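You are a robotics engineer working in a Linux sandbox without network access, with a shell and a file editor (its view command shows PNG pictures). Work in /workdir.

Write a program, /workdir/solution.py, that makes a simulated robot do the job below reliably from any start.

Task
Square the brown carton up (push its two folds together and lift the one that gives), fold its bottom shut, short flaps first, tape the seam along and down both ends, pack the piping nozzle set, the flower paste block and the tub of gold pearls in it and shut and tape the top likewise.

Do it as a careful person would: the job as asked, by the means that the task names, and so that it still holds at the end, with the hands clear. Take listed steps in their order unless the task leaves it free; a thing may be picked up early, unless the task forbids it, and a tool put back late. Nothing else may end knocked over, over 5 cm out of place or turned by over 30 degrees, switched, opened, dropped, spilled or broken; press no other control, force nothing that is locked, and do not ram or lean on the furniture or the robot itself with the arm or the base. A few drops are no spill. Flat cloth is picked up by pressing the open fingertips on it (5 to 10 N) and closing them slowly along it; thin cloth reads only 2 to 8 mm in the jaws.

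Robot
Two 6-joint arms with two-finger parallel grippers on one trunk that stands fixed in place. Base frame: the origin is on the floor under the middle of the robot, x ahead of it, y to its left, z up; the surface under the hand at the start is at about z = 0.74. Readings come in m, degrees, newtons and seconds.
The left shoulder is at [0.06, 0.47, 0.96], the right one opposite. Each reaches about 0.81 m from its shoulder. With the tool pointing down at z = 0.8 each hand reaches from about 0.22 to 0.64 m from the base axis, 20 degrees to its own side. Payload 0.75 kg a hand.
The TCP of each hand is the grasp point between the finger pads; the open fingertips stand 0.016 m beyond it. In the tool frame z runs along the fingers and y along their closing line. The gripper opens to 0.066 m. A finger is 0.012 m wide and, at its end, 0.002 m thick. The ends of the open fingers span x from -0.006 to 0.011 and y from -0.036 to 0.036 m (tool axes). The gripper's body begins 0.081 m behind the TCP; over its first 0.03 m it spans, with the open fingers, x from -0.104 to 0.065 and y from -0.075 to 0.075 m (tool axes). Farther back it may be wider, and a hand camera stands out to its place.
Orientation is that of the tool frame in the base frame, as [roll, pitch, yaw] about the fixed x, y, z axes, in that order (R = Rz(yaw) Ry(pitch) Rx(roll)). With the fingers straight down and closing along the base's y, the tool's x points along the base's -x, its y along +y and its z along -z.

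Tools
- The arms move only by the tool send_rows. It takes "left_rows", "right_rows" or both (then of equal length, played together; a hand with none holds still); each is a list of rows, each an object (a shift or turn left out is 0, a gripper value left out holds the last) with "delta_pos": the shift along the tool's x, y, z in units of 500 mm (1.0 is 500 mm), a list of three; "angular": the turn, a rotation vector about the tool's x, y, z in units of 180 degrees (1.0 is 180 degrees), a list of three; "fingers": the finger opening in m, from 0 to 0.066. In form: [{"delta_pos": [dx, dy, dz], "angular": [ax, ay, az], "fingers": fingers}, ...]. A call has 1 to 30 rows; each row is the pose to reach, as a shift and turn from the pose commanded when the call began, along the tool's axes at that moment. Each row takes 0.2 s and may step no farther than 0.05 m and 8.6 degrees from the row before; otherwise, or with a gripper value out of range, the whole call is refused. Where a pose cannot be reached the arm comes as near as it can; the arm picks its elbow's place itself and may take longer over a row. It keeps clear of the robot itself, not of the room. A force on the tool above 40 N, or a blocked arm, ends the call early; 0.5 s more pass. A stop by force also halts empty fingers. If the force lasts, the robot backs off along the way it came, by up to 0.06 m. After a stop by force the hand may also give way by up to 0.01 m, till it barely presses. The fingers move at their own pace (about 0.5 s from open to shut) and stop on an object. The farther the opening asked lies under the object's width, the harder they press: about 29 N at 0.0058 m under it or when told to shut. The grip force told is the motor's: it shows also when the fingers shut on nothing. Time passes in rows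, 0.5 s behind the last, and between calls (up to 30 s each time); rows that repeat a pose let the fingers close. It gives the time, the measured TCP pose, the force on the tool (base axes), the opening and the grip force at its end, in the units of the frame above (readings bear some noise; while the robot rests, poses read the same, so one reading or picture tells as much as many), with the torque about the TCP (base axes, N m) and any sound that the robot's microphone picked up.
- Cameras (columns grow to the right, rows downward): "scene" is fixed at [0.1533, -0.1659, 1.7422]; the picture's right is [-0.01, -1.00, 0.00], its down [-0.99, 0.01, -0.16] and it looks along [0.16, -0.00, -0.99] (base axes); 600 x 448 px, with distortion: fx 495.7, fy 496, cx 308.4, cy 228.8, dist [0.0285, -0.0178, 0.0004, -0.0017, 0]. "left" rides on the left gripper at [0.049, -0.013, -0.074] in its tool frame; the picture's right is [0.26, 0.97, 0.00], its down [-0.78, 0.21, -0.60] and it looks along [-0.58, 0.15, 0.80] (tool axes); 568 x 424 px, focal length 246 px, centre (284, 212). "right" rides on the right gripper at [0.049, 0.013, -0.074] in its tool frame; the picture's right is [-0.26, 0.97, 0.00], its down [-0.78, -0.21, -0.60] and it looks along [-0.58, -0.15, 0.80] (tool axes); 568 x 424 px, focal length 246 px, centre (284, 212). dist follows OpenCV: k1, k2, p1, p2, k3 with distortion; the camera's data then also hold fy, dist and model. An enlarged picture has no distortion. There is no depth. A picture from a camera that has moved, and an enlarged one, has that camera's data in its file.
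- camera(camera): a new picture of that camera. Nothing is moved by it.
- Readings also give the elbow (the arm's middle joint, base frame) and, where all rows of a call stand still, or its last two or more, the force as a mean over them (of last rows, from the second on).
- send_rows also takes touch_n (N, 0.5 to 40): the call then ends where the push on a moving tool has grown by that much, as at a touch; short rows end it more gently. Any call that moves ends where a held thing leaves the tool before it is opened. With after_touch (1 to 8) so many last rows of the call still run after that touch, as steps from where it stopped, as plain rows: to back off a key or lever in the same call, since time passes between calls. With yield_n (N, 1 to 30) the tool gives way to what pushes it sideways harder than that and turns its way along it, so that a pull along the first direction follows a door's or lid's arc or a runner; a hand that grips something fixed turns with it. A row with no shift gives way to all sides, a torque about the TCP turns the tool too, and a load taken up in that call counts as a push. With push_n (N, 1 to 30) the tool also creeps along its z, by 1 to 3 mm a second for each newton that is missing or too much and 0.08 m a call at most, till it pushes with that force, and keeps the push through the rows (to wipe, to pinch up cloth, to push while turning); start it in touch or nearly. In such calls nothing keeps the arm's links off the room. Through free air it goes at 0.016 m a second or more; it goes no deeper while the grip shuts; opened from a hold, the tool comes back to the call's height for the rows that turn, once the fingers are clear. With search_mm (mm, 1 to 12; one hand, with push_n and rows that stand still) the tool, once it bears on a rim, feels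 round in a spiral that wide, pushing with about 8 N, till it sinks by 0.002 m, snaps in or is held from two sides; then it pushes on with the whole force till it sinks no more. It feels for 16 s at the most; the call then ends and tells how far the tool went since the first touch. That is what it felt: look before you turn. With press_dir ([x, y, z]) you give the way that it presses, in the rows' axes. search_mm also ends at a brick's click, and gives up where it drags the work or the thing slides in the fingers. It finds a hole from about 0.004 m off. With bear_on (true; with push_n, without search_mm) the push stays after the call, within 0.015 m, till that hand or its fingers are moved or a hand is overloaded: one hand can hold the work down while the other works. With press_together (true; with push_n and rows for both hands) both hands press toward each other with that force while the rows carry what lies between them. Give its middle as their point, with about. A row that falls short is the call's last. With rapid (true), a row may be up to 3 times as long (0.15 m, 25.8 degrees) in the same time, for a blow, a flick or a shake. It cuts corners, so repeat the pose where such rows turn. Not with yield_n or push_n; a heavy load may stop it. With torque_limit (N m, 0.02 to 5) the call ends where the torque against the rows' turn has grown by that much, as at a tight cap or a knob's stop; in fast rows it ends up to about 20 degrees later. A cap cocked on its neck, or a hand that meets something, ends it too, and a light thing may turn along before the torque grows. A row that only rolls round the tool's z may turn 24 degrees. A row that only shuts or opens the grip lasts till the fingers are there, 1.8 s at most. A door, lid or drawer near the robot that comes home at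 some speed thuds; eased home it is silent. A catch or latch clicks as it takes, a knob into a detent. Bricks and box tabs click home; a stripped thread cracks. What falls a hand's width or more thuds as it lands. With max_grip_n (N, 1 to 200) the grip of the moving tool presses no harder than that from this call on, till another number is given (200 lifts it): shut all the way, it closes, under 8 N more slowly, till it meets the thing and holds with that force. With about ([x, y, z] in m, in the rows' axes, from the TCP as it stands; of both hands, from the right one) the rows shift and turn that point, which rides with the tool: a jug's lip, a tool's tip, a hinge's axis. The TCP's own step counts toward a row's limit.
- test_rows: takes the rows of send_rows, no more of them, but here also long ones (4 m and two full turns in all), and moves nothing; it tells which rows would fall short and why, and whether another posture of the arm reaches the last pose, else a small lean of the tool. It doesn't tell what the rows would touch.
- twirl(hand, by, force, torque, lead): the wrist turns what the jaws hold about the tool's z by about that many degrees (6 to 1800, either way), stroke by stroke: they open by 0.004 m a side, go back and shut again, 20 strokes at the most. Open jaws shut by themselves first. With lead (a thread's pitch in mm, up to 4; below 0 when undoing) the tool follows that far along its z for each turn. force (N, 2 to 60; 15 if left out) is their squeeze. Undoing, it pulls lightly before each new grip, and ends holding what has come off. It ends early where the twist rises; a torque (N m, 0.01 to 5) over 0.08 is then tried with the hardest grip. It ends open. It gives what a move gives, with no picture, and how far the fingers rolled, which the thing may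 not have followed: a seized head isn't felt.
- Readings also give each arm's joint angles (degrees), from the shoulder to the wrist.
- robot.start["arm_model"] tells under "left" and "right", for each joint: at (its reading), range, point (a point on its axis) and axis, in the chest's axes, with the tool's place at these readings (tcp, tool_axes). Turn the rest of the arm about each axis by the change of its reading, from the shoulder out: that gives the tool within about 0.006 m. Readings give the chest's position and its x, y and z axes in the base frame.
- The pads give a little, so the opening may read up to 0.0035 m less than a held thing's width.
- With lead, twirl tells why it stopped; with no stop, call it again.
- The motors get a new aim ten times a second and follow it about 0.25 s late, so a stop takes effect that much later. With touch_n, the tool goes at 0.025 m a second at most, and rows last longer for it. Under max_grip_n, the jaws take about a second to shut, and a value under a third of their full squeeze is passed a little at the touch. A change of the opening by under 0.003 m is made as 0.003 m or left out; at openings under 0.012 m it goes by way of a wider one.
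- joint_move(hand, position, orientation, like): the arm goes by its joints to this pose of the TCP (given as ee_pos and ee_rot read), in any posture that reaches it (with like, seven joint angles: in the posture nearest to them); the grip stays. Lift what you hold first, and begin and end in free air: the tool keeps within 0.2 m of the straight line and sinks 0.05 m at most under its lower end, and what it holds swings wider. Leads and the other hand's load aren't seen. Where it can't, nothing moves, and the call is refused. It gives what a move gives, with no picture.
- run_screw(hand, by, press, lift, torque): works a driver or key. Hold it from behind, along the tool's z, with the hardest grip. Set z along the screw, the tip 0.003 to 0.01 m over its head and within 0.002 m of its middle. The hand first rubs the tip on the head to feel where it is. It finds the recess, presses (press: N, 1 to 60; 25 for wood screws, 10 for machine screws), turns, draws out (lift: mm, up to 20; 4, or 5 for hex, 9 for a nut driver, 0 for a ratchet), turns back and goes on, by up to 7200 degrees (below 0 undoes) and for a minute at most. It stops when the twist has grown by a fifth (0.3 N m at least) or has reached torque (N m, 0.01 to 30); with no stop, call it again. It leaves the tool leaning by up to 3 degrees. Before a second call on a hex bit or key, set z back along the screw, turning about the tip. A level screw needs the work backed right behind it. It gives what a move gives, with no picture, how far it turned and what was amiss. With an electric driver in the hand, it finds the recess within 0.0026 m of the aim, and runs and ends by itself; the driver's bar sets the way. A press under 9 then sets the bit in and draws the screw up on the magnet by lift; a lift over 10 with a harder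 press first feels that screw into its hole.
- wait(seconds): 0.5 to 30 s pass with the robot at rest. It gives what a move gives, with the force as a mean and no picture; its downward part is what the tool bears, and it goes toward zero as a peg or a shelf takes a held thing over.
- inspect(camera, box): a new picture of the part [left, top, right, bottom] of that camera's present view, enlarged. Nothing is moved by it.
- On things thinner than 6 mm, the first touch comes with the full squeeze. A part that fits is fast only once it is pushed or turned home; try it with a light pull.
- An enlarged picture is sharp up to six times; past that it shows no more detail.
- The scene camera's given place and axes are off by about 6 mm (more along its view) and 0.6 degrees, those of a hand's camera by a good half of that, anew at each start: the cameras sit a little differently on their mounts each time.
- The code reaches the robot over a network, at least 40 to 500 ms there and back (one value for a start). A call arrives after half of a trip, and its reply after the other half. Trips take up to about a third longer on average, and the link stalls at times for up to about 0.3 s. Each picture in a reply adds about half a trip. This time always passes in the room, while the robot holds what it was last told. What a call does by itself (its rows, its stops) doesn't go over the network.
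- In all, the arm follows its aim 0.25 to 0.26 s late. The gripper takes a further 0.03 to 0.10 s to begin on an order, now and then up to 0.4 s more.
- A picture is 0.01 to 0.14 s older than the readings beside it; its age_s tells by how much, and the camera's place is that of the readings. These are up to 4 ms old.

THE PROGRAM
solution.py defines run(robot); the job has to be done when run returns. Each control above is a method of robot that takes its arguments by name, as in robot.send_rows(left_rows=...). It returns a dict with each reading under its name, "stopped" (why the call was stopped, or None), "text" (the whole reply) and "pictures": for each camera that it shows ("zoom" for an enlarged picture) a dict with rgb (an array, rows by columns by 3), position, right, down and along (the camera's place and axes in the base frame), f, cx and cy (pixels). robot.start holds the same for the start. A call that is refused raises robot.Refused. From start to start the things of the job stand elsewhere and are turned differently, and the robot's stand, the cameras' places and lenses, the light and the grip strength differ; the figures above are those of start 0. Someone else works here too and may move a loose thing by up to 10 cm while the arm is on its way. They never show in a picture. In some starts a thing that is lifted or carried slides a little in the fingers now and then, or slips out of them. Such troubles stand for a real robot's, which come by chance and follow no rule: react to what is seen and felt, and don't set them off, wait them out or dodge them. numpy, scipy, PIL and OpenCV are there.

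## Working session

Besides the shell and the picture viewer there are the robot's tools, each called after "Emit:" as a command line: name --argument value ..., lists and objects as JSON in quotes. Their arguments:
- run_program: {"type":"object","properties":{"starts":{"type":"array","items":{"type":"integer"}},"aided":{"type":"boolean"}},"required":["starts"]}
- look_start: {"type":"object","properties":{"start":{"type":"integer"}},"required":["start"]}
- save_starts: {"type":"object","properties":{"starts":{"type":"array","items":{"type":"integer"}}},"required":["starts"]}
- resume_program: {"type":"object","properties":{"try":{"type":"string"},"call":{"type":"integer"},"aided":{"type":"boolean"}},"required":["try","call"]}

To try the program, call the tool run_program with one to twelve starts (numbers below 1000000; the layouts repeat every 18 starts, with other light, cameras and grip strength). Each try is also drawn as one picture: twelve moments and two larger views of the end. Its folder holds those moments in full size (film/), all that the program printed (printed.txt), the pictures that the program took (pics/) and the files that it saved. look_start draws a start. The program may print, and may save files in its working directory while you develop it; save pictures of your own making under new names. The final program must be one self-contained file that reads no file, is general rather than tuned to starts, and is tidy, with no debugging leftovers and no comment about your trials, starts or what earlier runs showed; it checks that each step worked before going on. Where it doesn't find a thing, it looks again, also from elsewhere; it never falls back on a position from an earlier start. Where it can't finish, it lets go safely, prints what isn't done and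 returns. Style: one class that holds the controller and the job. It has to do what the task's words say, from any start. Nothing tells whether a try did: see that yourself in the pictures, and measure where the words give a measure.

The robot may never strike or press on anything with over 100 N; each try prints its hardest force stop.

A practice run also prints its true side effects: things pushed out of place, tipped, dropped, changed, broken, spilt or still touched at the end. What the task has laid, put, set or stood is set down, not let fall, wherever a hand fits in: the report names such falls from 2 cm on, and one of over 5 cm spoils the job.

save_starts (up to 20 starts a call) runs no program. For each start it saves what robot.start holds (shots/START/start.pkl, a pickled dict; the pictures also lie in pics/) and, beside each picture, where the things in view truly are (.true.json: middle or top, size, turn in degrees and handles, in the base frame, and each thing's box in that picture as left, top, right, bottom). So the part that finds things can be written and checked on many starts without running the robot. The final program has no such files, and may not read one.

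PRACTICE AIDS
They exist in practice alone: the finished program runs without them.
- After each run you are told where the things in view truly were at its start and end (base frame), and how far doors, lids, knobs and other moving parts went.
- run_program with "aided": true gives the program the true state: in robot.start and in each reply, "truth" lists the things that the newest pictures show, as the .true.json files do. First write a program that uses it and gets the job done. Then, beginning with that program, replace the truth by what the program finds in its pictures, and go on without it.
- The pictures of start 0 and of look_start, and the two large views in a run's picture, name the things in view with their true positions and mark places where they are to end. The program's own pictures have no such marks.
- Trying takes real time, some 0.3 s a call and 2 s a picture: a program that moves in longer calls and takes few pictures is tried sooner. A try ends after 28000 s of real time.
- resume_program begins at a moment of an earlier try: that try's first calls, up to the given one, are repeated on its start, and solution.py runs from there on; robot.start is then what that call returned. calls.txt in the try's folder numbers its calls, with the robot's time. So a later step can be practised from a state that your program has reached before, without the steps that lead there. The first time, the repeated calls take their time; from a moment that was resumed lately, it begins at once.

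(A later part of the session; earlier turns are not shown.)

Emit:
run_program --starts '[0,8,7,3]' --aided true

```text
start 0: the program ran to its end; ended at 329 s after 159 calls; force stops 0; side effects: none; picture: runs/057_start0/film.png
truly, at the start (base frame, m): brown carton middle [0.32, -0.15, 0.742], turned -90.0 degrees; piping nozzle set middle [0.276, 0.102, 0.76], turned 77.0 degrees; brown carton inside top [0.275, -0.15, 0.818], turned -90.0 degrees; flower paste block middle [0.35, 0.075, 0.757], turned -90.0 degrees; tub of gold pearls middle [0.445, 0.055, 0.772], turned -90.0 degrees; brown carton left wall middle [0.32, -0.12, 0.748], turned to 2.0 degrees (shut 90.0, open 0.0); brown carton left top flap middle [0.405, -0.12, 0.748], turned to 0.0 degrees (shut 90.0, open 0.0); brown carton left bottom flap middle [0.235, -0.12, 0.748], turned to 0.0 degrees (shut 90.0, open 0.0); brown carton back top flap middle [0.409, -0.3, 0.751], turned to 0.0 degrees (shut 90.0, open 0.0); brown carton front top flap middle [0.409, -0.15, 0.742], turned to 0.0 degrees (shut 90.0, open 0.0); brown carton back wall middle [0.32, -0.3, 0.751], turned to 178.0 degrees (shut 90.0, open 0.0); brown carton front bottom flap middle [0.231, -0.15, 0.742], turned to 0.0 degrees (shut 90.0, open 0.0); brown carton back bottom flap middle [0.231, -0.3, 0.751], turned to 0.0 degrees (shut 90.0, open 0.0); carton leaflet middle [0.64, -0.225, 0.873], turned -90.0 degrees; red tape gun middle [0.345, -0.545, 0.769], turned 10.0 degrees
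truly, at the end (base frame, m): piping nozzle set middle [0.394, 0.337, 0.76], turned 94.0 degrees; brown carton inside top [0.275, -0.15, 0.818], turned -90.0 degrees; tub of gold pearls middle [0.497, 0.056, 0.764], turned 27.0 degrees; brown carton left top flap middle [0.405, -0.12, 0.748], turned to 0.0 degrees (shut 90.0, open 0.0); brown carton front top flap middle [0.409, -0.15, 0.742], turned to 0.0 degrees (shut 90.0, open 0.0); brown carton left wall middle [0.32, -0.12, 0.748], turned to 2.0 degrees (shut 90.0, open 0.0); carton leaflet middle [0.64, -0.225, 0.873], turned -90.0 degrees; brown carton left bottom flap middle [0.235, -0.12, 0.748], turned to 0.0 degrees (shut 90.0, open 0.0); brown carton front bottom flap middle [0.231, -0.15, 0.742], turned to 0.0 degrees (shut 90.0, open 0.0); red tape gun middle [0.345, -0.545, 0.769], turned 10.0 degrees; brown carton back top flap middle [0.409, -0.3, 0.751], turned to 0.0 degrees (shut 90.0, open 0.0); brown carton back wall middle [0.32, -0.3, 0.751], turned to 178.0 degrees (shut 90.0, open 0.0); brown carton right top flap middle [0.405, -0.33, 0.744], turned to -0.0 degrees (shut 90.0, open 0.0); brown carton right wall middle [0.32, -0.33, 0.744], turned to 2.0 degrees (shut 90.0, open 0.0)
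truly, parts that move: brown carton left wall turns from 90 (shut) to 0 (open) degrees: 2 at the start, 2 to 2 on the way, 2 at the end; brown carton left top flap turns from 90 (shut) to 0 (open) degrees: 0 at the start, 0 to 0 on the way, 0 at the end; brown carton left bottom flap turns from 90 (shut) to 0 (open) degrees: 0 at the start, 0 to 0 on the way, 0 at the end; brown carton back top flap turns from 90 (shut) to 0 (open) degrees: 0 at the start, 0 to 0 on the way, 0 at the end; brown carton front top flap turns from 90 (shut) to 0 (open) degrees: 0 at the start, 0 to 0 on the way, 0 at the end; brown carton back wall turns from 90 (shut) to 0 (open) degrees: 178 at the start, 178 to 178 on the way, 178 at the end; brown carton front bottom flap turns from 90 (shut) to 0 (open) degrees: 0 at the start, 0 to 0 on the way, 0 at the end; brown carton back bottom flap turns from 90 (shut) to 0 (open) degrees: 0 at the start, 0 to 0 on the way, 0 at the end
FAIL Setback('the tub of gold pearls is not in the jaws') ['pick:1113', 'check_item:1102', 'check_grip:932', 'expect:1890', 'expect:929']

start 8: the program ran to its end; ended at 667 s after 348 calls; force stops 1, the hardest at 46 N; side effects: none; picture: runs/057_start8/film.png
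truly, at the start (base frame, m): brown carton middle [0.318, -0.072, 0.742], turned -119.0 degrees; piping nozzle set middle [0.239, 0.158, 0.76], turned -105.0 degrees; brown carton inside top [0.279, -0.05, 0.818], turned -119.0 degrees; flower paste block middle [0.346, 0.152, 0.757], turned 69.0 degrees; tub of gold pearls middle [0.466, 0.174, 0.772], turned -113.0 degrees; red tape gun middle [0.335, -0.44, 0.769], turned 1.0 degrees; brown carton left bottom flap middle [0.259, -0.004, 0.748], turned to 0.0 degrees (shut 90.0, open 0.0); brown carton back top flap middle [0.322, -0.246, 0.751], turned to 0.0 degrees (shut 90.0, open 0.0); brown carton front bottom flap middle [0.241, -0.029, 0.742], turned to 0.0 degrees (shut 90.0, open 0.0); brown carton left wall middle [0.333, -0.046, 0.748], turned to 2.0 degrees (shut 90.0, open 0.0); brown carton back wall middle [0.244, -0.203, 0.751], turned to 178.0 degrees (shut 90.0, open 0.0); brown carton left top flap middle [0.407, -0.088, 0.748], turned to 0.0 degrees (shut 90.0, open 0.0); brown carton front top flap middle [0.395, -0.116, 0.742], turned to 0.0 degrees (shut 90.0, open 0.0); carton leaflet middle [0.579, -0.124, 0.873], turned -92.0 degrees
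truly, at the end (base frame, m): brown carton middle [0.282, -0.128, 0.866], turned -34.0 degrees; piping nozzle set middle [0.425, 0.346, 0.76], turned -88.0 degrees; brown carton inside top [0.326, -0.064, 0.911], turned -34.0 degrees; flower paste block middle [0.513, 0.344, 0.757], turned 90.0 degrees; tub of gold pearls middle [0.501, 0.25, 0.772], turned -102.0 degrees; brown carton front bottom flap middle [0.304, -0.096, 0.917], turned to 90.1 degrees (shut 90.0, open 0.0); brown carton right bottom flap middle [0.381, -0.103, 0.911], turned to 93.5 degrees (shut 90.0, open 0.0); brown carton left bottom flap middle [0.269, -0.025, 0.913], turned to 89.9 degrees (shut 90.0, open 0.0); brown carton left wall middle [0.237, -0.004, 0.866], turned to 90.6 degrees (shut 90.0, open 0.0); brown carton right wall middle [0.413, -0.124, 0.866], turned to 90.6 degrees (shut 90.0, open 0.0); brown carton back bottom flap middle [0.346, -0.032, 0.917], turned to 90.2 degrees (shut 90.0, open 0.0); brown carton back wall middle [0.368, 0.0, 0.866], turned to 89.4 degrees (shut 90.0, open 0.0); red tape gun middle [0.421, -0.459, 0.769], turned 31.0 degrees; brown carton front top flap middle [0.283, -0.127, 0.778], turned to 1.2 degrees (shut 90.0, open 0.0); brown carton left top flap middle [0.237, -0.004, 0.782], turned to -0.0 degrees (shut 90.0, open 0.0); brown carton right top flap middle [0.413, -0.124, 0.782], turned to 0.2 degrees (shut 90.0, open 0.0)
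truly, parts that move: brown carton left bottom flap turns from 90 (shut) to 0 (open) degrees: 0 at the start, -0.6 to 145.2 on the way, 89.9 at the end; brown carton back top flap turns from 90 (shut) to 0 (open) degrees: 0 at the start, -0.1 to 5.1 on the way, 0.7 at the end; brown carton front bottom flap turns from 90 (shut) to 0 (open) degrees: 0 at the start, -4.1 to 90.4 on the way, 90.1 at the end; brown carton left wall turns from 90 (shut) to 0 (open) degrees: 2 at the start, 2 to 135.1 on the way, 90.6 at the end; brown carton back wall turns from 90 (shut) to 0 (open) degrees: 178 at the start, 45 to 178 on the way, 89.4 at the end; brown carton left top flap turns from 90 (shut) to 0 (open) degrees: 0 at the start, -0.1 to 0 on the way, -0 at the end; brown carton front top flap turns from 90 (shut) to 0 (open) degrees: 0 at the start, -0.7 to 4.3 on the way, 1.2 at the end; brown carton right top flap turns from 90 (shut) to 0 (open) degrees: -0 at the start, -0 to 0.2 on the way, 0.2 at the end

start 7: the program ran to its end; ended at 519 s after 285 calls; force stops 0; side effects: none; picture: runs/057_start7/film.png
truly, at the start (base frame, m): piping nozzle set middle [0.406, 0.011, 0.76], turned 168.0 degrees; brown carton inside top [0.471, -0.192, 0.818], turned -124.0 degrees; flower paste block middle [0.519, 0.045, 0.757], turned -83.0 degrees; tub of gold pearls middle [0.6, 0.086, 0.772], turned -97.0 degrees; brown carton back wall middle [0.423, -0.341, 0.751], turned to 178.0 degrees (shut 90.0, open 0.0); brown carton back bottom flap middle [0.349, -0.291, 0.751], turned to 0.0 degrees (shut 90.0, open 0.0); brown carton back top flap middle [0.496, -0.391, 0.751], turned to 0.0 degrees (shut 90.0, open 0.0); brown carton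 front bottom flap middle [0.434, -0.167, 0.742], turned to 0.0 degrees (shut 90.0, open 0.0); brown carton left bottom flap middle [0.454, -0.144, 0.748], turned to 0.0 degrees (shut 90.0, open 0.0); brown carton left wall middle [0.524, -0.192, 0.748], turned to 2.0 degrees (shut 90.0, open 0.0); brown carton front top flap middle [0.581, -0.267, 0.742], turned to 0.0 degrees (shut 90.0, open 0.0); brown carton left top flap middle [0.594, -0.24, 0.748], turned to 0.0 degrees (shut 90.0, open 0.0); red tape gun middle [0.502, -0.554, 0.769], turned 14.0 degrees; carton leaflet middle [0.795, -0.191, 0.873], turned -79.0 degrees
truly, at the end (base frame, m): brown carton middle [0.432, -0.066, 0.742], turned -76.0 degrees; piping nozzle set middle [0.479, 0.344, 0.76], turned -91.0 degrees; brown carton inside top [0.389, -0.076, 0.818], turned -76.0 degrees; flower paste block middle [0.569, 0.334, 0.757], turned -93.0 degrees; tub of gold pearls middle [0.557, 0.241, 0.772], turned -153.0 degrees
truly, parts that move: brown carton back wall turns from 90 (shut) to 0 (open) degrees: 178 at the start, 160.2 to 178 on the way, 176.7 at the end; brown carton back bottom flap turns from 90 (shut) to 0 (open) degrees: 0 at the start, -0.4 to 0 on the way, -0.1 at the end; brown carton back top flap turns from 90 (shut) to 0 (open) degrees: 0 at the start, -0.3 to 0 on the way, -0 at the end; brown carton front bottom flap turns from 90 (shut) to 0 (open) degrees: 0 at the start, 0 to 0.3 on the way, 0.2 at the end; brown carton left bottom flap turns from 90 (shut) to 0 (open) degrees: 0 at the start, 0 to 0.4 on the way, 0.1 at the end; brown carton left wall turns from 90 (shut) to 0 (open) degrees: 2 at the start, 2 to 19.8 on the way, 3.3 at the end; brown carton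 front top flap turns from 90 (shut) to 0 (open) degrees: 0 at the start, 0 to 0.6 on the way, 0.2 at the end; brown carton left top flap turns from 90 (shut) to 0 (open) degrees: 0 at the start, 0 to 0.3 on the way, 0.1 at the end
FAIL Setback('the carton does not stay open') ['<lambda>:1767', 'attempt:974', 'square_up:1322', 'expect:1890', 'expect:929']

start 3: the program ran to its end; ended at 597 s after 311 calls; force stops 0; side effects: kit carton back bottom is still touched; kit carton front bottom is still touched; kit gun is still touched; picture: runs/057_start3/film.png
truly, at the start (base frame, m): brown carton middle [0.396, -0.13, 0.742], turned -75.0 degrees; piping nozzle set middle [0.32, 0.071, 0.76], turned -23.0 degrees; brown carton inside top [0.353, -0.142, 0.818], turned -75.0 degrees; flower paste block middle [0.437, 0.096, 0.757], turned -63.0 degrees; tub of gold pearls middle [0.553, 0.106, 0.772], turned -63.0 degrees; brown carton back bottom flap middle [0.351, -0.298, 0.751], turned to 0.0 degrees (shut 90.0, open 0.0); brown carton back wall middle [0.436, -0.275, 0.751], turned to 178.0 degrees (shut 90.0, open 0.0); brown carton front bottom flap middle [0.311, -0.154, 0.742], turned to 0.0 degrees (shut 90.0, open 0.0); brown carton left bottom flap middle [0.306, -0.124, 0.748], turned to 0.0 degrees (shut 90.0, open 0.0); brown carton left wall middle [0.388, -0.101, 0.748], turned to 2.0 degrees (shut 90.0, open 0.0); brown carton left top flap middle [0.47, -0.079, 0.748], turned to 0.0 degrees (shut 90.0, open 0.0); brown carton back top flap middle [0.522, -0.251, 0.751], turned to 0.0 degrees (shut 90.0, open 0.0); brown carton front top flap middle [0.482, -0.107, 0.742], turned to 0.0 degrees (shut 90.0, open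 0.0); red tape gun middle [0.427, -0.45, 0.769], turned 13.0 degrees
truly, at the end (base frame, m): brown carton middle [0.29, -0.117, 0.866], turned -31.0 degrees; piping nozzle set middle [0.421, 0.349, 0.76], turned 90.0 degrees; brown carton inside top [0.33, -0.052, 0.911], turned -31.0 degrees; flower paste block middle [0.511, 0.343, 0.757], turned -89.0 degrees; tub of gold pearls middle [0.502, 0.248, 0.772], turned -90.0 degrees; brown carton left bottom flap middle [0.27, -0.014, 0.913], turned to 90.4 degrees (shut 90.0, open 0.0); brown carton back bottom flap middle [0.346, -0.016, 0.917], turned to 90.3 degrees (shut 90.0, open 0.0); red tape gun middle [0.516, -0.155, 1.075], turned 152.0 degrees; brown carton front bottom flap middle [0.31, -0.085, 0.917], turned to 90.4 degrees (shut 90.0, open 0.0); brown carton left wall middle [0.236, 0.005, 0.866], turned to 91.8 degrees (shut 90.0, open 0.0); brown carton back wall middle [0.365, 0.017, 0.866], turned to 88.2 degrees (shut 90.0, open 0.0); brown carton right bottom flap middle [0.386, -0.087, 0.912], turned to 91.7 degrees (shut 90.0, open 0.0); brown carton left top flap middle [0.236, 0.005, 0.781], turned to -0.0 degrees (shut 90.0, open 0.0); brown carton right wall middle [0.42, -0.105, 0.866], turned to 91.8 degrees (shut 90.0, open 0.0); brown carton front top flap middle [0.29, -0.117, 0.778], turned to 0.0 degrees (shut 90.0, open 0.0); carton leaflet middle [0.724, -0.183, 0.873], turned -89.0 degrees
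truly, parts that move: brown carton back bottom flap turns from 90 (shut) to 0 (open) degrees: 0 at the start, -27.1 to 90.3 on the way, 90.3 at the end; brown carton back wall turns from 90 (shut) to 0 (open) degrees: 178 at the start, 45 to 178 on the way, 88.2 at the end; brown carton front bottom flap turns from 90 (shut) to 0 (open) degrees: 0 at the start, -3.5 to 90.4 on the way, 90.4 at the end; brown carton left bottom flap turns from 90 (shut) to 0 (open) degrees: 0 at the start, -1.1 to 138.2 on the way, 90.4 at the end; brown carton left wall turns from 90 (shut) to 0 (open) degrees: 2 at the start, 2 to 135 on the way, 91.8 at the end; brown carton left top flap turns from 90 (shut) to 0 (open) degrees: 0 at the start, 0 to 0 on the way, -0 at the end; brown carton back top flap turns from 90 (shut) to 0 (open) degrees: 0 at the start, -0.4 to 2.9 on the way, 2.5 at the end; brown carton front top flap turns from 90 (shut) to 0 (open) degrees: 0 at the start, -2.8 to 4 on the way, 0 at the end
FAIL Setback('the roller does not get over the edge') ['attempt:974', 'tape_seam:1641', 'run_tape:1589', 'expect:1890', 'expect:929']
```

```bash
cd /workdir; cat > tools/o.sh <<'E'
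#!/bin/bash
# o.sh run [from_regex] [to_regex] : compact out.txt
f=/workdir/runs/$1/out.txt
sed -n "/${2:-.}/,/${3:-NEVERMATCH}/p" $f | tr '\n' '|' | sed 's/  */ /g; s/\[ /[/g; s/ \]/]/g; s/| /|/g; s/\. / /g; s/\.\]/]/g' | fold -w 4000; echo
E
chmod +x tools/o.sh; tools/o.sh 057_start0; echo; tools/o.sh 057_start7
```

```text
25 cal [9 7 7 4 3 4 7 4 2] [26 -0 -5]|26 seek leaf [17 -18 -5] 1.7|28 seek tape [-6 -5 -5] 2.4|30 seek pipi [47 2 -5] 3.2|32 seek flow [44 -5 -5] 2.8|34 seek tub [43 -11 0] 2.7|38 hover flow [26 6 -4] 2.5|40 hover flow [25 4 -5] 2.5|51 hover pipi [29 1 -4] 2.6|park: the piping nozzle set is not in the jaws|59 hover pipi [24 -9 -5] 1.5|63 seek pipi [42 -5 -5] 3.2|66 hover pipi [25 7 -5] 2.7|68 hover pipi [25 4 -5] 2.6|park: the piping nozzle set is not in the jaws|77 hover pipi [26 2 -5] 2.8|80 hover pipi [30 11 -5] 2.6|park: the piping nozzle set is not in the jaws|89 hover pipi [31 13 -5] 2.7|92 hover pipi [24 6 -5] 2.6|104 hover tub [-3 25 0] 1.1|108 seek tub [24 -8 0] 1.7|111 hover tub [4 31 0] 1.0|115 seek tub [24 -8 0] 1.7|park: the tub of gold pearls is not in the jaws|125 hover tub [2 28 0] 1.1|129 seek tub [24 -8 0] 1.7|park: the tub of gold pearls is not in the jaws|139 hover tub [2 28 0] 1.1|143 seek tub [24 -8 0] 1.7|park: the tub of gold pearls is not in the jaws|152 hover tub [1 28 0] 1.1|156 seek tub [24 -8 0] 1.7|park: the tub of gold pearls is not in the jaws|FAIL Setback('the tub of gold pearls is not in the jaws') ['pick:1113', 'check_item:1102', 'check_grip:932', 'expect:1890', 'expect:929']|

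25 cal [7 6 3 6 6 4 5 7 6] [-1 3 1]|26 seek leaf [0 7 0] 1.8|28 seek tape [4 5 1] 2.2|30 seek pipi [-4 2 1] 2.8|32 seek flow [-5 4 1] 2.5|34 seek tub [-4 6 0] 2.7|38 hover flow [-3 10 4] 1.6|49 hover pipi [-5 7 0] 2.3|60 hover tub [-1 8 0] 2.0|MARK 1 70 t138|74 tube [506 -214 57 2] err [-1 3 1 3] s0.97|76 conf [0 0 0] 0.90 0.89|86 conf [0 0 0] 0.96 0.97|94 14 sh 2.0 t 12 y -90.0 c [436 -27 767] d -2 Le[-2 2 -2] Re[13 -16 0]|96 20 sh 2.0 t 12 y -90.0 c [436 -27 767] d -1 Le[-2 2 -2] Re[13 -16 -2]|STOP 97 row 18 (right hand): the arm was blocked (hand on something|square_up: stopped in row 18 (right hand): the arm was blocked (hand on something outside)|!thud 105 tube [431 -27 90 2] err [-4 2 1 3] s0.71|108 conf [0 0 0] 0.97 0.98|116 14 sh 2.0 t 12 y -91.0 c [431 -3 764] d 53 Le[-11 -27 18] Re[3 6 1]|STOP 117 row 11 (right hand): the arm was blocked (hand on something|square_up: stopped in row 11 (right hand): the arm was blocked (hand on something outside)|125 tube [455 22 93 2] err [-4 3 1 3] s0.75|127 conf [-1 1 0] 1.01 0.96|136 conf [0 0 0] 0.99 0.99|145 conf [0 0 0] 1.00 1.00|155 conf [0 0 0] 0.96 0.97|163 14 sh 3.4 t 0 y -76.0 c [437 -61 742] d 25 Le[-10 -19 6] Re[-7 23 11]|173 tube [434 -58 105 2] err [-3 3 1 3] s0.94|square_up: the carton does not stay open|181 tube [434 -58 105 2] err [-3 3 1 3] s0.90|183 conf [0 0 0] 0.99 0.99|192 conf [0 0 0] 1.00 1.00|201 conf [0 0 0] 1.00 1.00|211 conf [0 0 0] 0.94 0.95|219 14 sh 3.5 t 0 y -75.0 c [431 -68 742] d 26 Le[-9 -21 9] Re[-7 26 12]|229 tube [428 -65 106 2] err [-3 3 1 3] s0.89|square_up: the carton does not stay open|237 tube [428 -65 106 2] err [-3 3 1 3] s0.91|239 conf [0 0 0] 0.97 0.99|248 conf [0 0 0] 0.99 1.00|257 conf [0 0 0] 0.98 1.00|267 conf [0 0 0] 0.97 0.98|275 14 sh 3.3 t 0 y -76.0 c [432 -66 742] d 23 Le[-11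 -19 6] Re[-7 23 12]|285 tube [429 -63 105 2] err [-3 3 1 3] s0.88|square_up: the carton does not stay open|FAIL Setback('the carton does not stay open') ['<lambda>:1767', 'attempt:974', 'square_up:1322', 'expect:1890', 'expect:929']|
```

```bash
cd /workdir && tools/o.sh 057_start8 . 'MARK 2shut' | sed -E 's#-?[0-9]+/r[0-9]+/d-?[0-9]+/l[0-9]+ (-?[0-9]+/r[0-9]+/d-?[0-9]+/l[0-9]+ )#\1#g' ; echo; tools/o.sh 057_start8 'MARK 2shut'
```

```text
25 cal [6 5 4 4 0 5 5 5 0] [8 2 -1]|26 seek leaf [6 2 0] 1.9|28 seek tape [6 3 0] 1.9|30 seek pipi [9 1 0] 3.3|32 seek flow [9 -1 -1] 2.9|34 seek tub [9 0 0] 2.8|37 hover flow [6 3 0] 2.6|48 hover pipi [3 1 -1] 2.4|60 hover tub [4 3 0] 1.2|64 seek tub [9 0 0] 2.8|78 hover tape [7 -4 -1] 1.9|MARK 1 83 t174|87 tube [326 -70 61 2] err [8 2 -0 3] s0.59|89 conf [-2 28 29] 0.43 0.52|STOP 92 row 2 (right hand): the force on the tool passed its limit |square_up: stopped in row 2 (right hand): the force on the tool passed its limit at 46 N (the readings are from after the stop)|100 tube [323 -44 69 2] err [7 2 -1 3] s0.61|102 conf [1 26 19] 0.37 0.44|112 conf [0 0 0] 0.99 0.99|120 14 sh 2.0 t 12 y -89.0 c [323 -26 766] d 0 Le[6 3 -1] Re[8 -13 -2]|122 20 sh 2.0 t 12 y -89.0 c [323 -26 765] d 0 Le[6 3 -1] Re[8 -12 -2]|124 24 sh 2.0 t 12 y -89.0 c [322 -26 764] d 0 Le[6 4 -2] Re[8 -13 -3]|square_up: the fold did not give|134 tube [324 -31 90 2] err [10 2 -0 3] s0.97|137 conf [0 0 0] 0.99 0.99|145 14 sh 35.4 t 1 y -89.0 c [318 -31 743] d 13 Le[2 -1 1] Re[5 -3 1]|153 tube [324 -41 90 92] err [8 3 -0 93] s0.87|MARK 1tube 153 t312|155 conf [0 0 0] 0.89 0.91|163 box [323 -74] g44 err [10 4 0] -0.3 sh88/88 [-2 0 -4 2] s0.61 BB-6|MARK 2 163 t336|165 box [323 -75] g44 err [10 4 0] -0.2 sh88/88 [-2 -1 -4 2] s0.61 BB-6|167 conf [0 0 -1] 0.56 0.58|175 box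 [322 -74] g46 err [10 3 0] -0.5 sh88/88 [-2 20 -4 2] s0.65 BB-6 LB21|177 conf [0 0 0] 0.83 0.82|181 box [325 -72] g46 err [10 3 0] -0.4 sh88/87 [-3 20 -4 -8] s0.73 BB-6 LB21|29/r60/d-0/l10 53/r59/d-4/l17 84/r57/d-4/l17 111/r54/d5/l20 129/r51/d8/l22 140/r48/d12/l27 156/r44/d4/l28 200 box [322 -70] g46 err [9 3 -1] -0.5 sh91/91 [-3 95 -6 -17] s0.59 BB-6 LB88|202 conf [0 0 0] 0.60 0.62|208 box [322 -70] g45 err [9 3 -1] -0.6 sh91/91 [-3 95 -5 -17] s0.45 BB-6 LB88|-4/r60/d0/l7 12/r59/d0/l21 44/r61/d-0/l19 77/r62/d-1/l13 106/r57/d0/l11 138/r45/d1/l11 152/r45/d1/l11 shut: the carton is not seen|232 box [326 -68] g46 err [9 4 0] -0.1 sh92/92 [-2 95 -5 92] s0.47 BB-7 LB88 RB94|234 conf [0 0 0] 0.49 0.47|238 box [325 -68] g46 err [10 4 0] -0.1 sh92/92 [-2 95 -3 92] s0.41 BB-6 LB88 RB94|4/r61/d-8/l3 23/r59/d-11/l7 52/r59/d-7/l7 82/r65/d0/l6 89/r64/d1/l13 89/r63/d1/l21 1/r50/d0/l13 18/r48/d-0/l24 32/r48/d-1/l38 76/r53/d-1/l21 89/r54/d1/l17 264 box [329 -65] g49 err [10 7 0] -2.4 sh92/90 [90 90 90 90] s0.53 BB89 FB88 FT4 LB90 RB94|MARK 2shut 265 t529|268 hover tape [6 -5 0] 2.0|275 held [0 16 1] [-3 2 -54] 2.2|276 held [1 -1 -0] [2 -1 6] 2.0||278 T30/0/0 -136,4>-137,1,9 -132,4>-133,1,9 -128,4>-130,0,10 -124,4>-126,0,9 -120,4>-122,0,8 -116,4>-119,0,9 -112,4>-118,0,9 |285 T30/3/0 -118,4>-116,-2,11o21.9 !rip |286 T30/4.5/0 -118,4>-115,-3,12o22.1 |287 T30/5.5/0 -118,4>-115,-4,9o22.7 TRUE [-118 -6 8] th29 dw [-3 0 0] box [7 -10 0] 2 !rip -118,18>-116,-5,21o23.2 -118,29>-114,-5,36o23.2 !rip -118,40>-114,-7,47o23.2 |292 T30/3.5/0 -118,55>-84,-4,81o22.1 |293 T28/0/0 -84,81>-85,0,86 -84,82>-85,-2,87 -84,78>-86,-2,83 -84,74>-84,-1,79 -84,70>-84,0,78 -84,66>-84,0,73 -84,62>-84,1,71 -84,58>-83,0,69 |301 T27/1.5/5 -82,69>-81,-7,68o21.9 !rip |302 T24/2/8 -77,68>-74,-9,65o21.9 TRUE [-78 -6 64] th24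 dw [0 0 -1] box [9 -11 0] 2 !rip, rip |304 T10/2/8 -40,65>-32,-10,64o21.9 |305 T10/0/8 -40,64>-37,-9,63 !rip |308 T2/1.5/8 -5,64>2,-11,64o21.9 !rip, rip |309 T-7/1.5/8 30,64>38,-7,64o21.9 !rip |310 T-14/1.5/8 60,64>69,-7,63o21.9 !rip |311 T-22/1.5/8 85,63>95,-5,63o21.9 TRUE [91 3 64] th-20 dw [-1 0 0] box [9 -11 0] 2 |313 T-38/0.5/6 92,63>100,-3,62o21.9 |314 T-55/0.5/6 99,62>105,-2,59o21.9 |315 T-55/0/5.5 106,59>107,-1,60 112,59>124,-4,50 118,53>128,-3,41 |318 T-55/0/0 128,35>129,-1,40 129,35>127,-1,32 125
,35>126,0,41 121,35>124,0,39 |322 T-55/-3/0 124,33>121,-4,40o21.9 |323 T-55/-4.5/0 124,33>121,-5,39o22.1 !rip |324 T-55/-5.5/0 124,33>121,-4,37o22.7 TRUE [122 4 35] th-52 dw [-2 0 -2] box [8 -11 0] 2 !rip 124,21>120,-7,26o23.2 124,9>118,-6,20o23.2 !rip 124,-5>117,-6,9o23.2 |329 T-45/-4.5/0 124,-5>116,-6,8o23.0 TRUE [123 2 6] th-46 dw [-3 0 -2] box [2 -5 0] 6 !snap |331 T-38/-4.5/0 124,-5>118,-7,8o23.0 336 held [-1 1 -0] [5 2 -9] 2.5|342 box [333 -61] g56 err [9 3 0] -0.2 sh90/91 [90 90 90 90] s0.92 BB90 FB90 LB90 RB94|344 tape l [5 5 5 5 5 5 5 5 4] [20 18 -1 -1 -1 -1 -1 -1]|346 tape r [6 6 6 6 6 -1 -1 -1 -1] [-1 -1 -1 23 21 18 0 0]|348 box [334 -61] g56 err [9 3 0] -0.2 sh90/91 [90 90 90 90] s0.92 BB90 FB90 LB90 RB94|MARK 3 348 t667|

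MARK 2shut 265 t529|268 hover tape [6 -5 0] 2.0|275 held [0 16 1] [-3 2 -54] 2.2|276 held [1 -1 -0] [2 -1 6] 2.0||278 T30/0/0 -136,4>-137,1,9 -132,4>-133,1,9 -128,4>-130,0,10 -124,4>-126,0,9 -120,4>-122,0,8 -116,4>-119,0,9 -112,4>-118,0,9 |285 T30/3/0 -118,4>-116,-2,11o21.9 !rip |286 T30/4.5/0 -118,4>-115,-3,12o22.1 |287 T30/5.5/0 -118,4>-115,-4,9o22.7 TRUE [-118 -6 8] th29 dw [-3 0 0] box [7 -10 0] 2 !rip -118,18>-116,-5,21o23.2 -118,29>-114,-5,36o23.2 !rip -118,40>-114,-7,47o23.2 |292 T30/3.5/0 -118,55>-84,-4,81o22.1 |293 T28/0/0 -84,81>-85,0,86 -84,82>-85,-2,87 -84,78>-86,-2,83 -84,74>-84,-1,79 -84,70>-84,0,78 -84,66>-84,0,73 -84,62>-84,1,71 -84,58>-83,0,69 |301 T27/1.5/5 -82,69>-81,-7,68o21.9 !rip |302 T24/2/8 -77,68>-74,-9,65o21.9 TRUE [-78 -6 64] th24 dw [0 0 -1] box [9 -11 0] 2 !rip, rip |304 T10/2/8 -40,65>-32,-10,64o21.9 |305 T10/0/8 -40,64>-37,-9,63 !rip |308 T2/1.5/8 -5,64>2,-11,64o21.9 !rip, rip |309 T-7/1.5/8 30,64>38,-7,64o21.9 !rip |310 T-14/1.5/8 60,64>69,-7,63o21.9 !rip |311 T-22/1.5/8 85,63>95,-5,63o21.9 TRUE [91 3 64] th-20 dw [-1 0 0] box [9 -11 0] 2 |313 T-38/0.5/6 92,63>100,-3,62o21.9 |314 T-55/0.5/6 99,62>105,-2,59o21.9 |315 T-55/0/5.5 106,59>107,-1,60 112,59>124,-4,50 118,53>128,-3,41 |318 T-55/0/0 128,35>129,-1,40 129,35>127,-1,32 125,35>126,0,41 121,35>124,0,39 |322 T-55/-3/0 124,33>121,-4,40o21.9 |323 T-55/-4.5/0 124,33>121,-5,39o22.1 !rip |324 T-55/-5.5/0 124,33>121,-4,37o22.7 TRUE [122 4 35] th-52 dw [-2 0 -2] box [8 -11 0] 2 !rip 124,21>120,-7,26o23.2 124,9>118,-6,20o23.2 !rip 124,-5>117,-6,9o23.2 |329 T-45/-4.5/0 124,-5>116,-6,8o23.0 TRUE [123 2 6] th-46 dw [-3 0 -2] box [2 -5 0] 6 !snap |331 T-38/-4.5/0 124,-5>118,-7,8o23.0 336 held [-1 1 -0] [5 2 -9] 2.5|342 box [333 -61] g56 err [9 3 0] -0.2 sh90/91 [90 90 90 90] s0.92 BB90 FB90 LB90 RB94|344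 tape l [5 5 5 5 5 5 5 5 4] [20 18 -1 -1 -1 -1 -1 -1]|346 tape r [6 6 6 6 6 -1 -1 -1 -1] [-1 -1 -1 23 21 18 0 0]|348 box [334 -61] g56 err [9 3 0] -0.2 sh90/91 [90 90 90 90] s0.92 BB90 FB90 LB90 RB94|MARK 3 348 t667|
```

```bash
cd /workdir && tools/o.sh 057_start3 . 'MARK 2 ' ; echo; tools/o.sh 057_start3 'MARK 2shut'
```

```text
25 cal [7 7 7 7 7 8 8 7 8] [2 -1 0]|26 seek leaf [-4 1 0] 1.7|28 seek tape [2 -1 0] 2.4|30 seek pipi [1 1 0] 3.2|32 seek flow [0 0 -1] 2.9|34 seek tub [2 1 0] 2.8|38 hover flow [0 0 -1] 2.5|49 hover pipi [1 0 0] 2.8|61 hover tub [1 1 0] 2.1|73 hover tape [0 -2 0] 1.8|MARK 1 78 t160|82 tube [398 -130 105 2] err [2 -0 0 3] s0.98|84 conf [0 -1 0] 0.97 0.96|94 conf [0 -1 0] 0.97 0.98|101 14 sh 33.9 t 1 y -90.0 c [354 -39 744] d 14 Le[-5 0 -2] Re[0 4 0]|109 tube [356 -55 89 92] err [1 3 0 93] s0.78|MARK 1tube 109 t231|111 conf [1 0 0] 0.79 0.79|119 box [336 -58] g49 err [3 2 0] 0.1 sh87/87 [-2 0 -7 1] s0.58 BB-8|MARK 2 119 t255|121 box [336 -58] g49 err [3 2 0] 0.2 sh87/87 [-2 -2 -7 1] s0.62 BB-8|123 conf [0 0 0] 0.64 0.66|131 box [335 -52] g52 err [2 1 0] 0.1 sh85/85 [-2 19 -8 1] s0.64 BB-8 LB21|133 conf [0 0 0] 0.69 0.71|137 box [336 -53] g53 err [4 2 -1] 0.2 sh85/85 [-3 20 -7 0] s0.75 BB-8 LB21|17/r58/d0/l3 30/r60/d-1/l5 41/r59/d-4/l7 50/r58/d-6/l12 64/r57/d-8/l12 84/r57/d-4/l9 99/r58/d4/l11 111/r55/d7/l9 117/r54/d10/l11 124/r52/d11/l13 134/r50/d11/l12 138/r49/d12/l16 142/r46/d12/l20 145/r45/d11/l23 147/r44/d9/l26 147/r44/d8/l28 158 box [326 -48] g52 err [1 2 -1] -0.1 sh90/91 [-2 89 -9 0] s0.76 BB-8 LB83|160 conf [0 0 0] 0.79 0.77|166 box [329 -49] g52 err [3 1 -1] -0.2 sh91/91 [-2 90 -10 1] s0.48 BB-10 LB83|-2/r59/d0/l3 7/r59/d0/l10 12/r58/d0/l20 28/r62/d0/l20 46/r63/d-0/l15 62/r62/d-1/l12 78/r63/d-1/l6 94/r61/d-2/l5 104/r58/d-1/l14 116/r53/d-0/l21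 125/r53/d0/l28 149/r45/d2/l20 165/r43/d4/l10 184 box [334 -47] g54 err [3 3 -1] 0.4 sh91/92 [-3 89 -8 101] s0.51 BB-9 LB83 RB92|-7/r59/d0/l3 5/r59/d-5/l3 15/r60/d-7/l3 27/r58/d-9/l2 40/r58/d-9/l3 56/r60/d-5/l3 71/r60/d-3/l3 86/r64/d1/l3 93/r64/d3/l2 -10/r46/d0/l2 -1/r46/d0/l6 6/r47/d-1/l12 16/r46/d-2/l16 25/r48/d-1/l21 31/r48/d-1/l27 46/r49/d-1/l28 62/r50/d-0/l25 77/r51/d1/l21 90/r51/d1/l18 208 box [332 -47] g60 err [4 4 -1] -1.5 sh91/90 [90 90 90 90] s0.83 BB90 FB90 FT3 LB90 RB92|MARK 2shut 209 t426|211 hover tape [0 1 0] 2.0|217 held [0 5 1] [6 5 -20] 2.1|218 held [1 -0 -0] [1 1 1] 2.0||220 T30/0/0 -136,4>-139,0,3 -132,4>-133,0,4 -128,4>-130,-1,3 -124,4>-127,-1,4 -120,4>-126,-1,3 !rip |225 T30/3/0 -126,4>-124,-3,6o21.7 |226 T30/4.5/0 -126,4>-123,-4,7o21.7 |227 T30/5.5/0 -126,4>-123,-4,6o22.0 TRUE [-119 2 13] th29 dw [1 1 1] box [1 -5 0] -1 -126,18>-123,-6,15o22.4 -126,29>-126,-6,21o23.1 !rip -126,40>-124,-6,40o23.1 !rip -126,51>-72,-2,74o22.0 |233 T30/3.5/0 -126,82>-95,-1,93o21.7 -126,87>-100,0,97o21.7 -126,92>-100,0,100o21.7 -126,97>-100,1,107o21.7 -126,102>-100,1,113o21.7 tape_seam: the roller does not get over the edge|!snap 247 hover tape [0 0 0] 2.0|253 held [-0 4 1] [7 4 -20] 2.1|254 held [1 -0 -0] [1 1 3] 2.0||256 T30/0/0 -136,4>-137,-1,4 -132,4>-133,1,5 -128,4>-129,0,4 -124,4>-125,0,3 -120,4>-125,0,4 -116,4>-125,-1,2 |262 T30/3/0 -125,4>-123,-3,5o21.7 !rip |263 T30/4.5/0 -125,4>-121,-5,6o21.7 |264 T30/5.5/0 -125,4>-122,-6,6o22.0 TRUE [-119 -1 12] th30 dw [0 1 0] box [1 -5 0] -1 !rip -125,18>-122,-6,14o22.4 -125,29>-120,-7,25o22.7 !rip -125,40>-124,-6,36o23.1 !rip -125,51>-71,0,78o22.0 |270 T30/3.5/0 -125,86>-99,0,94o22.0 -125,91>-96,1,101o21.7 -125,96>-99,0,104o21.7 -125,101>-100,1,110o21.7 -125,106>-99,0,118o21.7 tape_seam: the roller does not get over the edge|!snap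 284 hover tape [0 1 0] 2.0|290 held [0 5 1] [5 4 -19] 2.1|291 held [1 1 0] [2 0 -5] 2.0||293 T30/0/0 -136,4>-137,1,3 -132,4>-132,1,2 -128,4>-128,1,4 -124,4>-125,1,4 -120,4>-125,0,3 -116,4>-125,-1,2 |299 T30/3/0 -125,4>-123,-3,5o21.7 !rip |300 T30/4.5/0 -125,4>-123,-6,4o22.0 |301 T30/5.5/0 -125,4>-119,-5,8o22.0 TRUE [-118 -1 11] th29 dw [0 0 2] box [1 -5 0] -1 !rip -125,18>-122,-6,19o22.4 !rip -125,29>-126,-6,26o23.1 -125,40>-124,-6,40o23.1 !rip -125,51>-73,-2,74o22.0 |307 T30/3.5/0 -125,82>-99,-2,89o22.0 -125,87>-97,1,99o21.7 -125,92>-99,0,100o21.7 -125,97>-99,0,106o21.7 -125,102>-99,0,112o21.7 tape_seam: the roller does not get over the edge|FAIL Setback('the roller does not get over the edge') ['attempt:974'
, 'tape_seam:1641', 'run_tape:1589', 'expect:1890', 'expect:929']|

MARK 2shut 209 t426|211 hover tape [0 1 0] 2.0|217 held [0 5 1] [6 5 -20] 2.1|218 held [1 -0 -0] [1 1 1] 2.0||220 T30/0/0 -136,4>-139,0,3 -132,4>-133,0,4 -128,4>-130,-1,3 -124,4>-127,-1,4 -120,4>-126,-1,3 !rip |225 T30/3/0 -126,4>-124,-3,6o21.7 |226 T30/4.5/0 -126,4>-123,-4,7o21.7 |227 T30/5.5/0 -126,4>-123,-4,6o22.0 TRUE [-119 2 13] th29 dw [1 1 1] box [1 -5 0] -1 -126,18>-123,-6,15o22.4 -126,29>-126,-6,21o23.1 !rip -126,40>-124,-6,40o23.1 !rip -126,51>-72,-2,74o22.0 |233 T30/3.5/0 -126,82>-95,-1,93o21.7 -126,87>-100,0,97o21.7 -126,92>-100,0,100o21.7 -126,97>-100,1,107o21.7 -126,102>-100,1,113o21.7 tape_seam: the roller does not get over the edge|!snap 247 hover tape [0 0 0] 2.0|253 held [-0 4 1] [7 4 -20] 2.1|254 held [1 -0 -0] [1 1 3] 2.0||256 T30/0/0 -136,4>-137,-1,4 -132,4>-133,1,5 -128,4>-129,0,4 -124,4>-125,0,3 -120,4>-125,0,4 -116,4>-125,-1,2 |262 T30/3/0 -125,4>-123,-3,5o21.7 !rip |263 T30/4.5/0 -125,4>-121,-5,6o21.7 |264 T30/5.5/0 -125,4>-122,-6,6o22.0 TRUE [-119 -1 12] th30 dw [0 1 0] box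 [1 -5 0] -1 !rip -125,18>-122,-6,14o22.4 -125,29>-120,-7,25o22.7 !rip -125,40>-124,-6,36o23.1 !rip -125,51>-71,0,78o22.0 |270 T30/3.5/0 -125,86>-99,0,94o22.0 -125,91>-96,1,101o21.7 -125,96>-99,0,104o21.7 -125,101>-100,1,110o21.7 -125,106>-99,0,118o21.7 tape_seam: the roller does not get over the edge|!snap 284 hover tape [0 1 0] 2.0|290 held [0 5 1] [5 4 -19] 2.1|291 held [1 1 0] [2 0 -5] 2.0||293 T30/0/0 -136,4>-137,1,3 -132,4>-132,1,2 -128,4>-128,1,4 -124,4>-125,1,4 -120,4>-125,0,3 -116,4>-125,-1,2 |299 T30/3/0 -125,4>-123,-3,5o21.7 !rip |300 T30/4.5/0 -125,4>-123,-6,4o22.0 |301 T30/5.5/0 -125,4>-119,-5,8o22.0 TRUE [-118 -1 11] th29 dw [0 0 2] box [1 -5 0] -1 !rip -125,18>-122,-6,19o22.4 !rip -125,29>-126,-6,26o23.1 -125,40>-124,-6,40o23.1 !rip -125,51>-73,-2,74o22.0 |307 T30/3.5/0 -125,82>-99,-2,89o22.0 -125,87>-97,1,99o21.7 -125,92>-99,0,100o21.7 -125,97>-99,0,106o21.7 -125,102>-99,0,112o21.7 tape_seam: the roller does not get over the edge|FAIL Setback('the roller does not get over the edge') ['attempt:974', 'tape_seam:1641', 'run_tape:1589', 'expect:1890', 'expect:929']|
```

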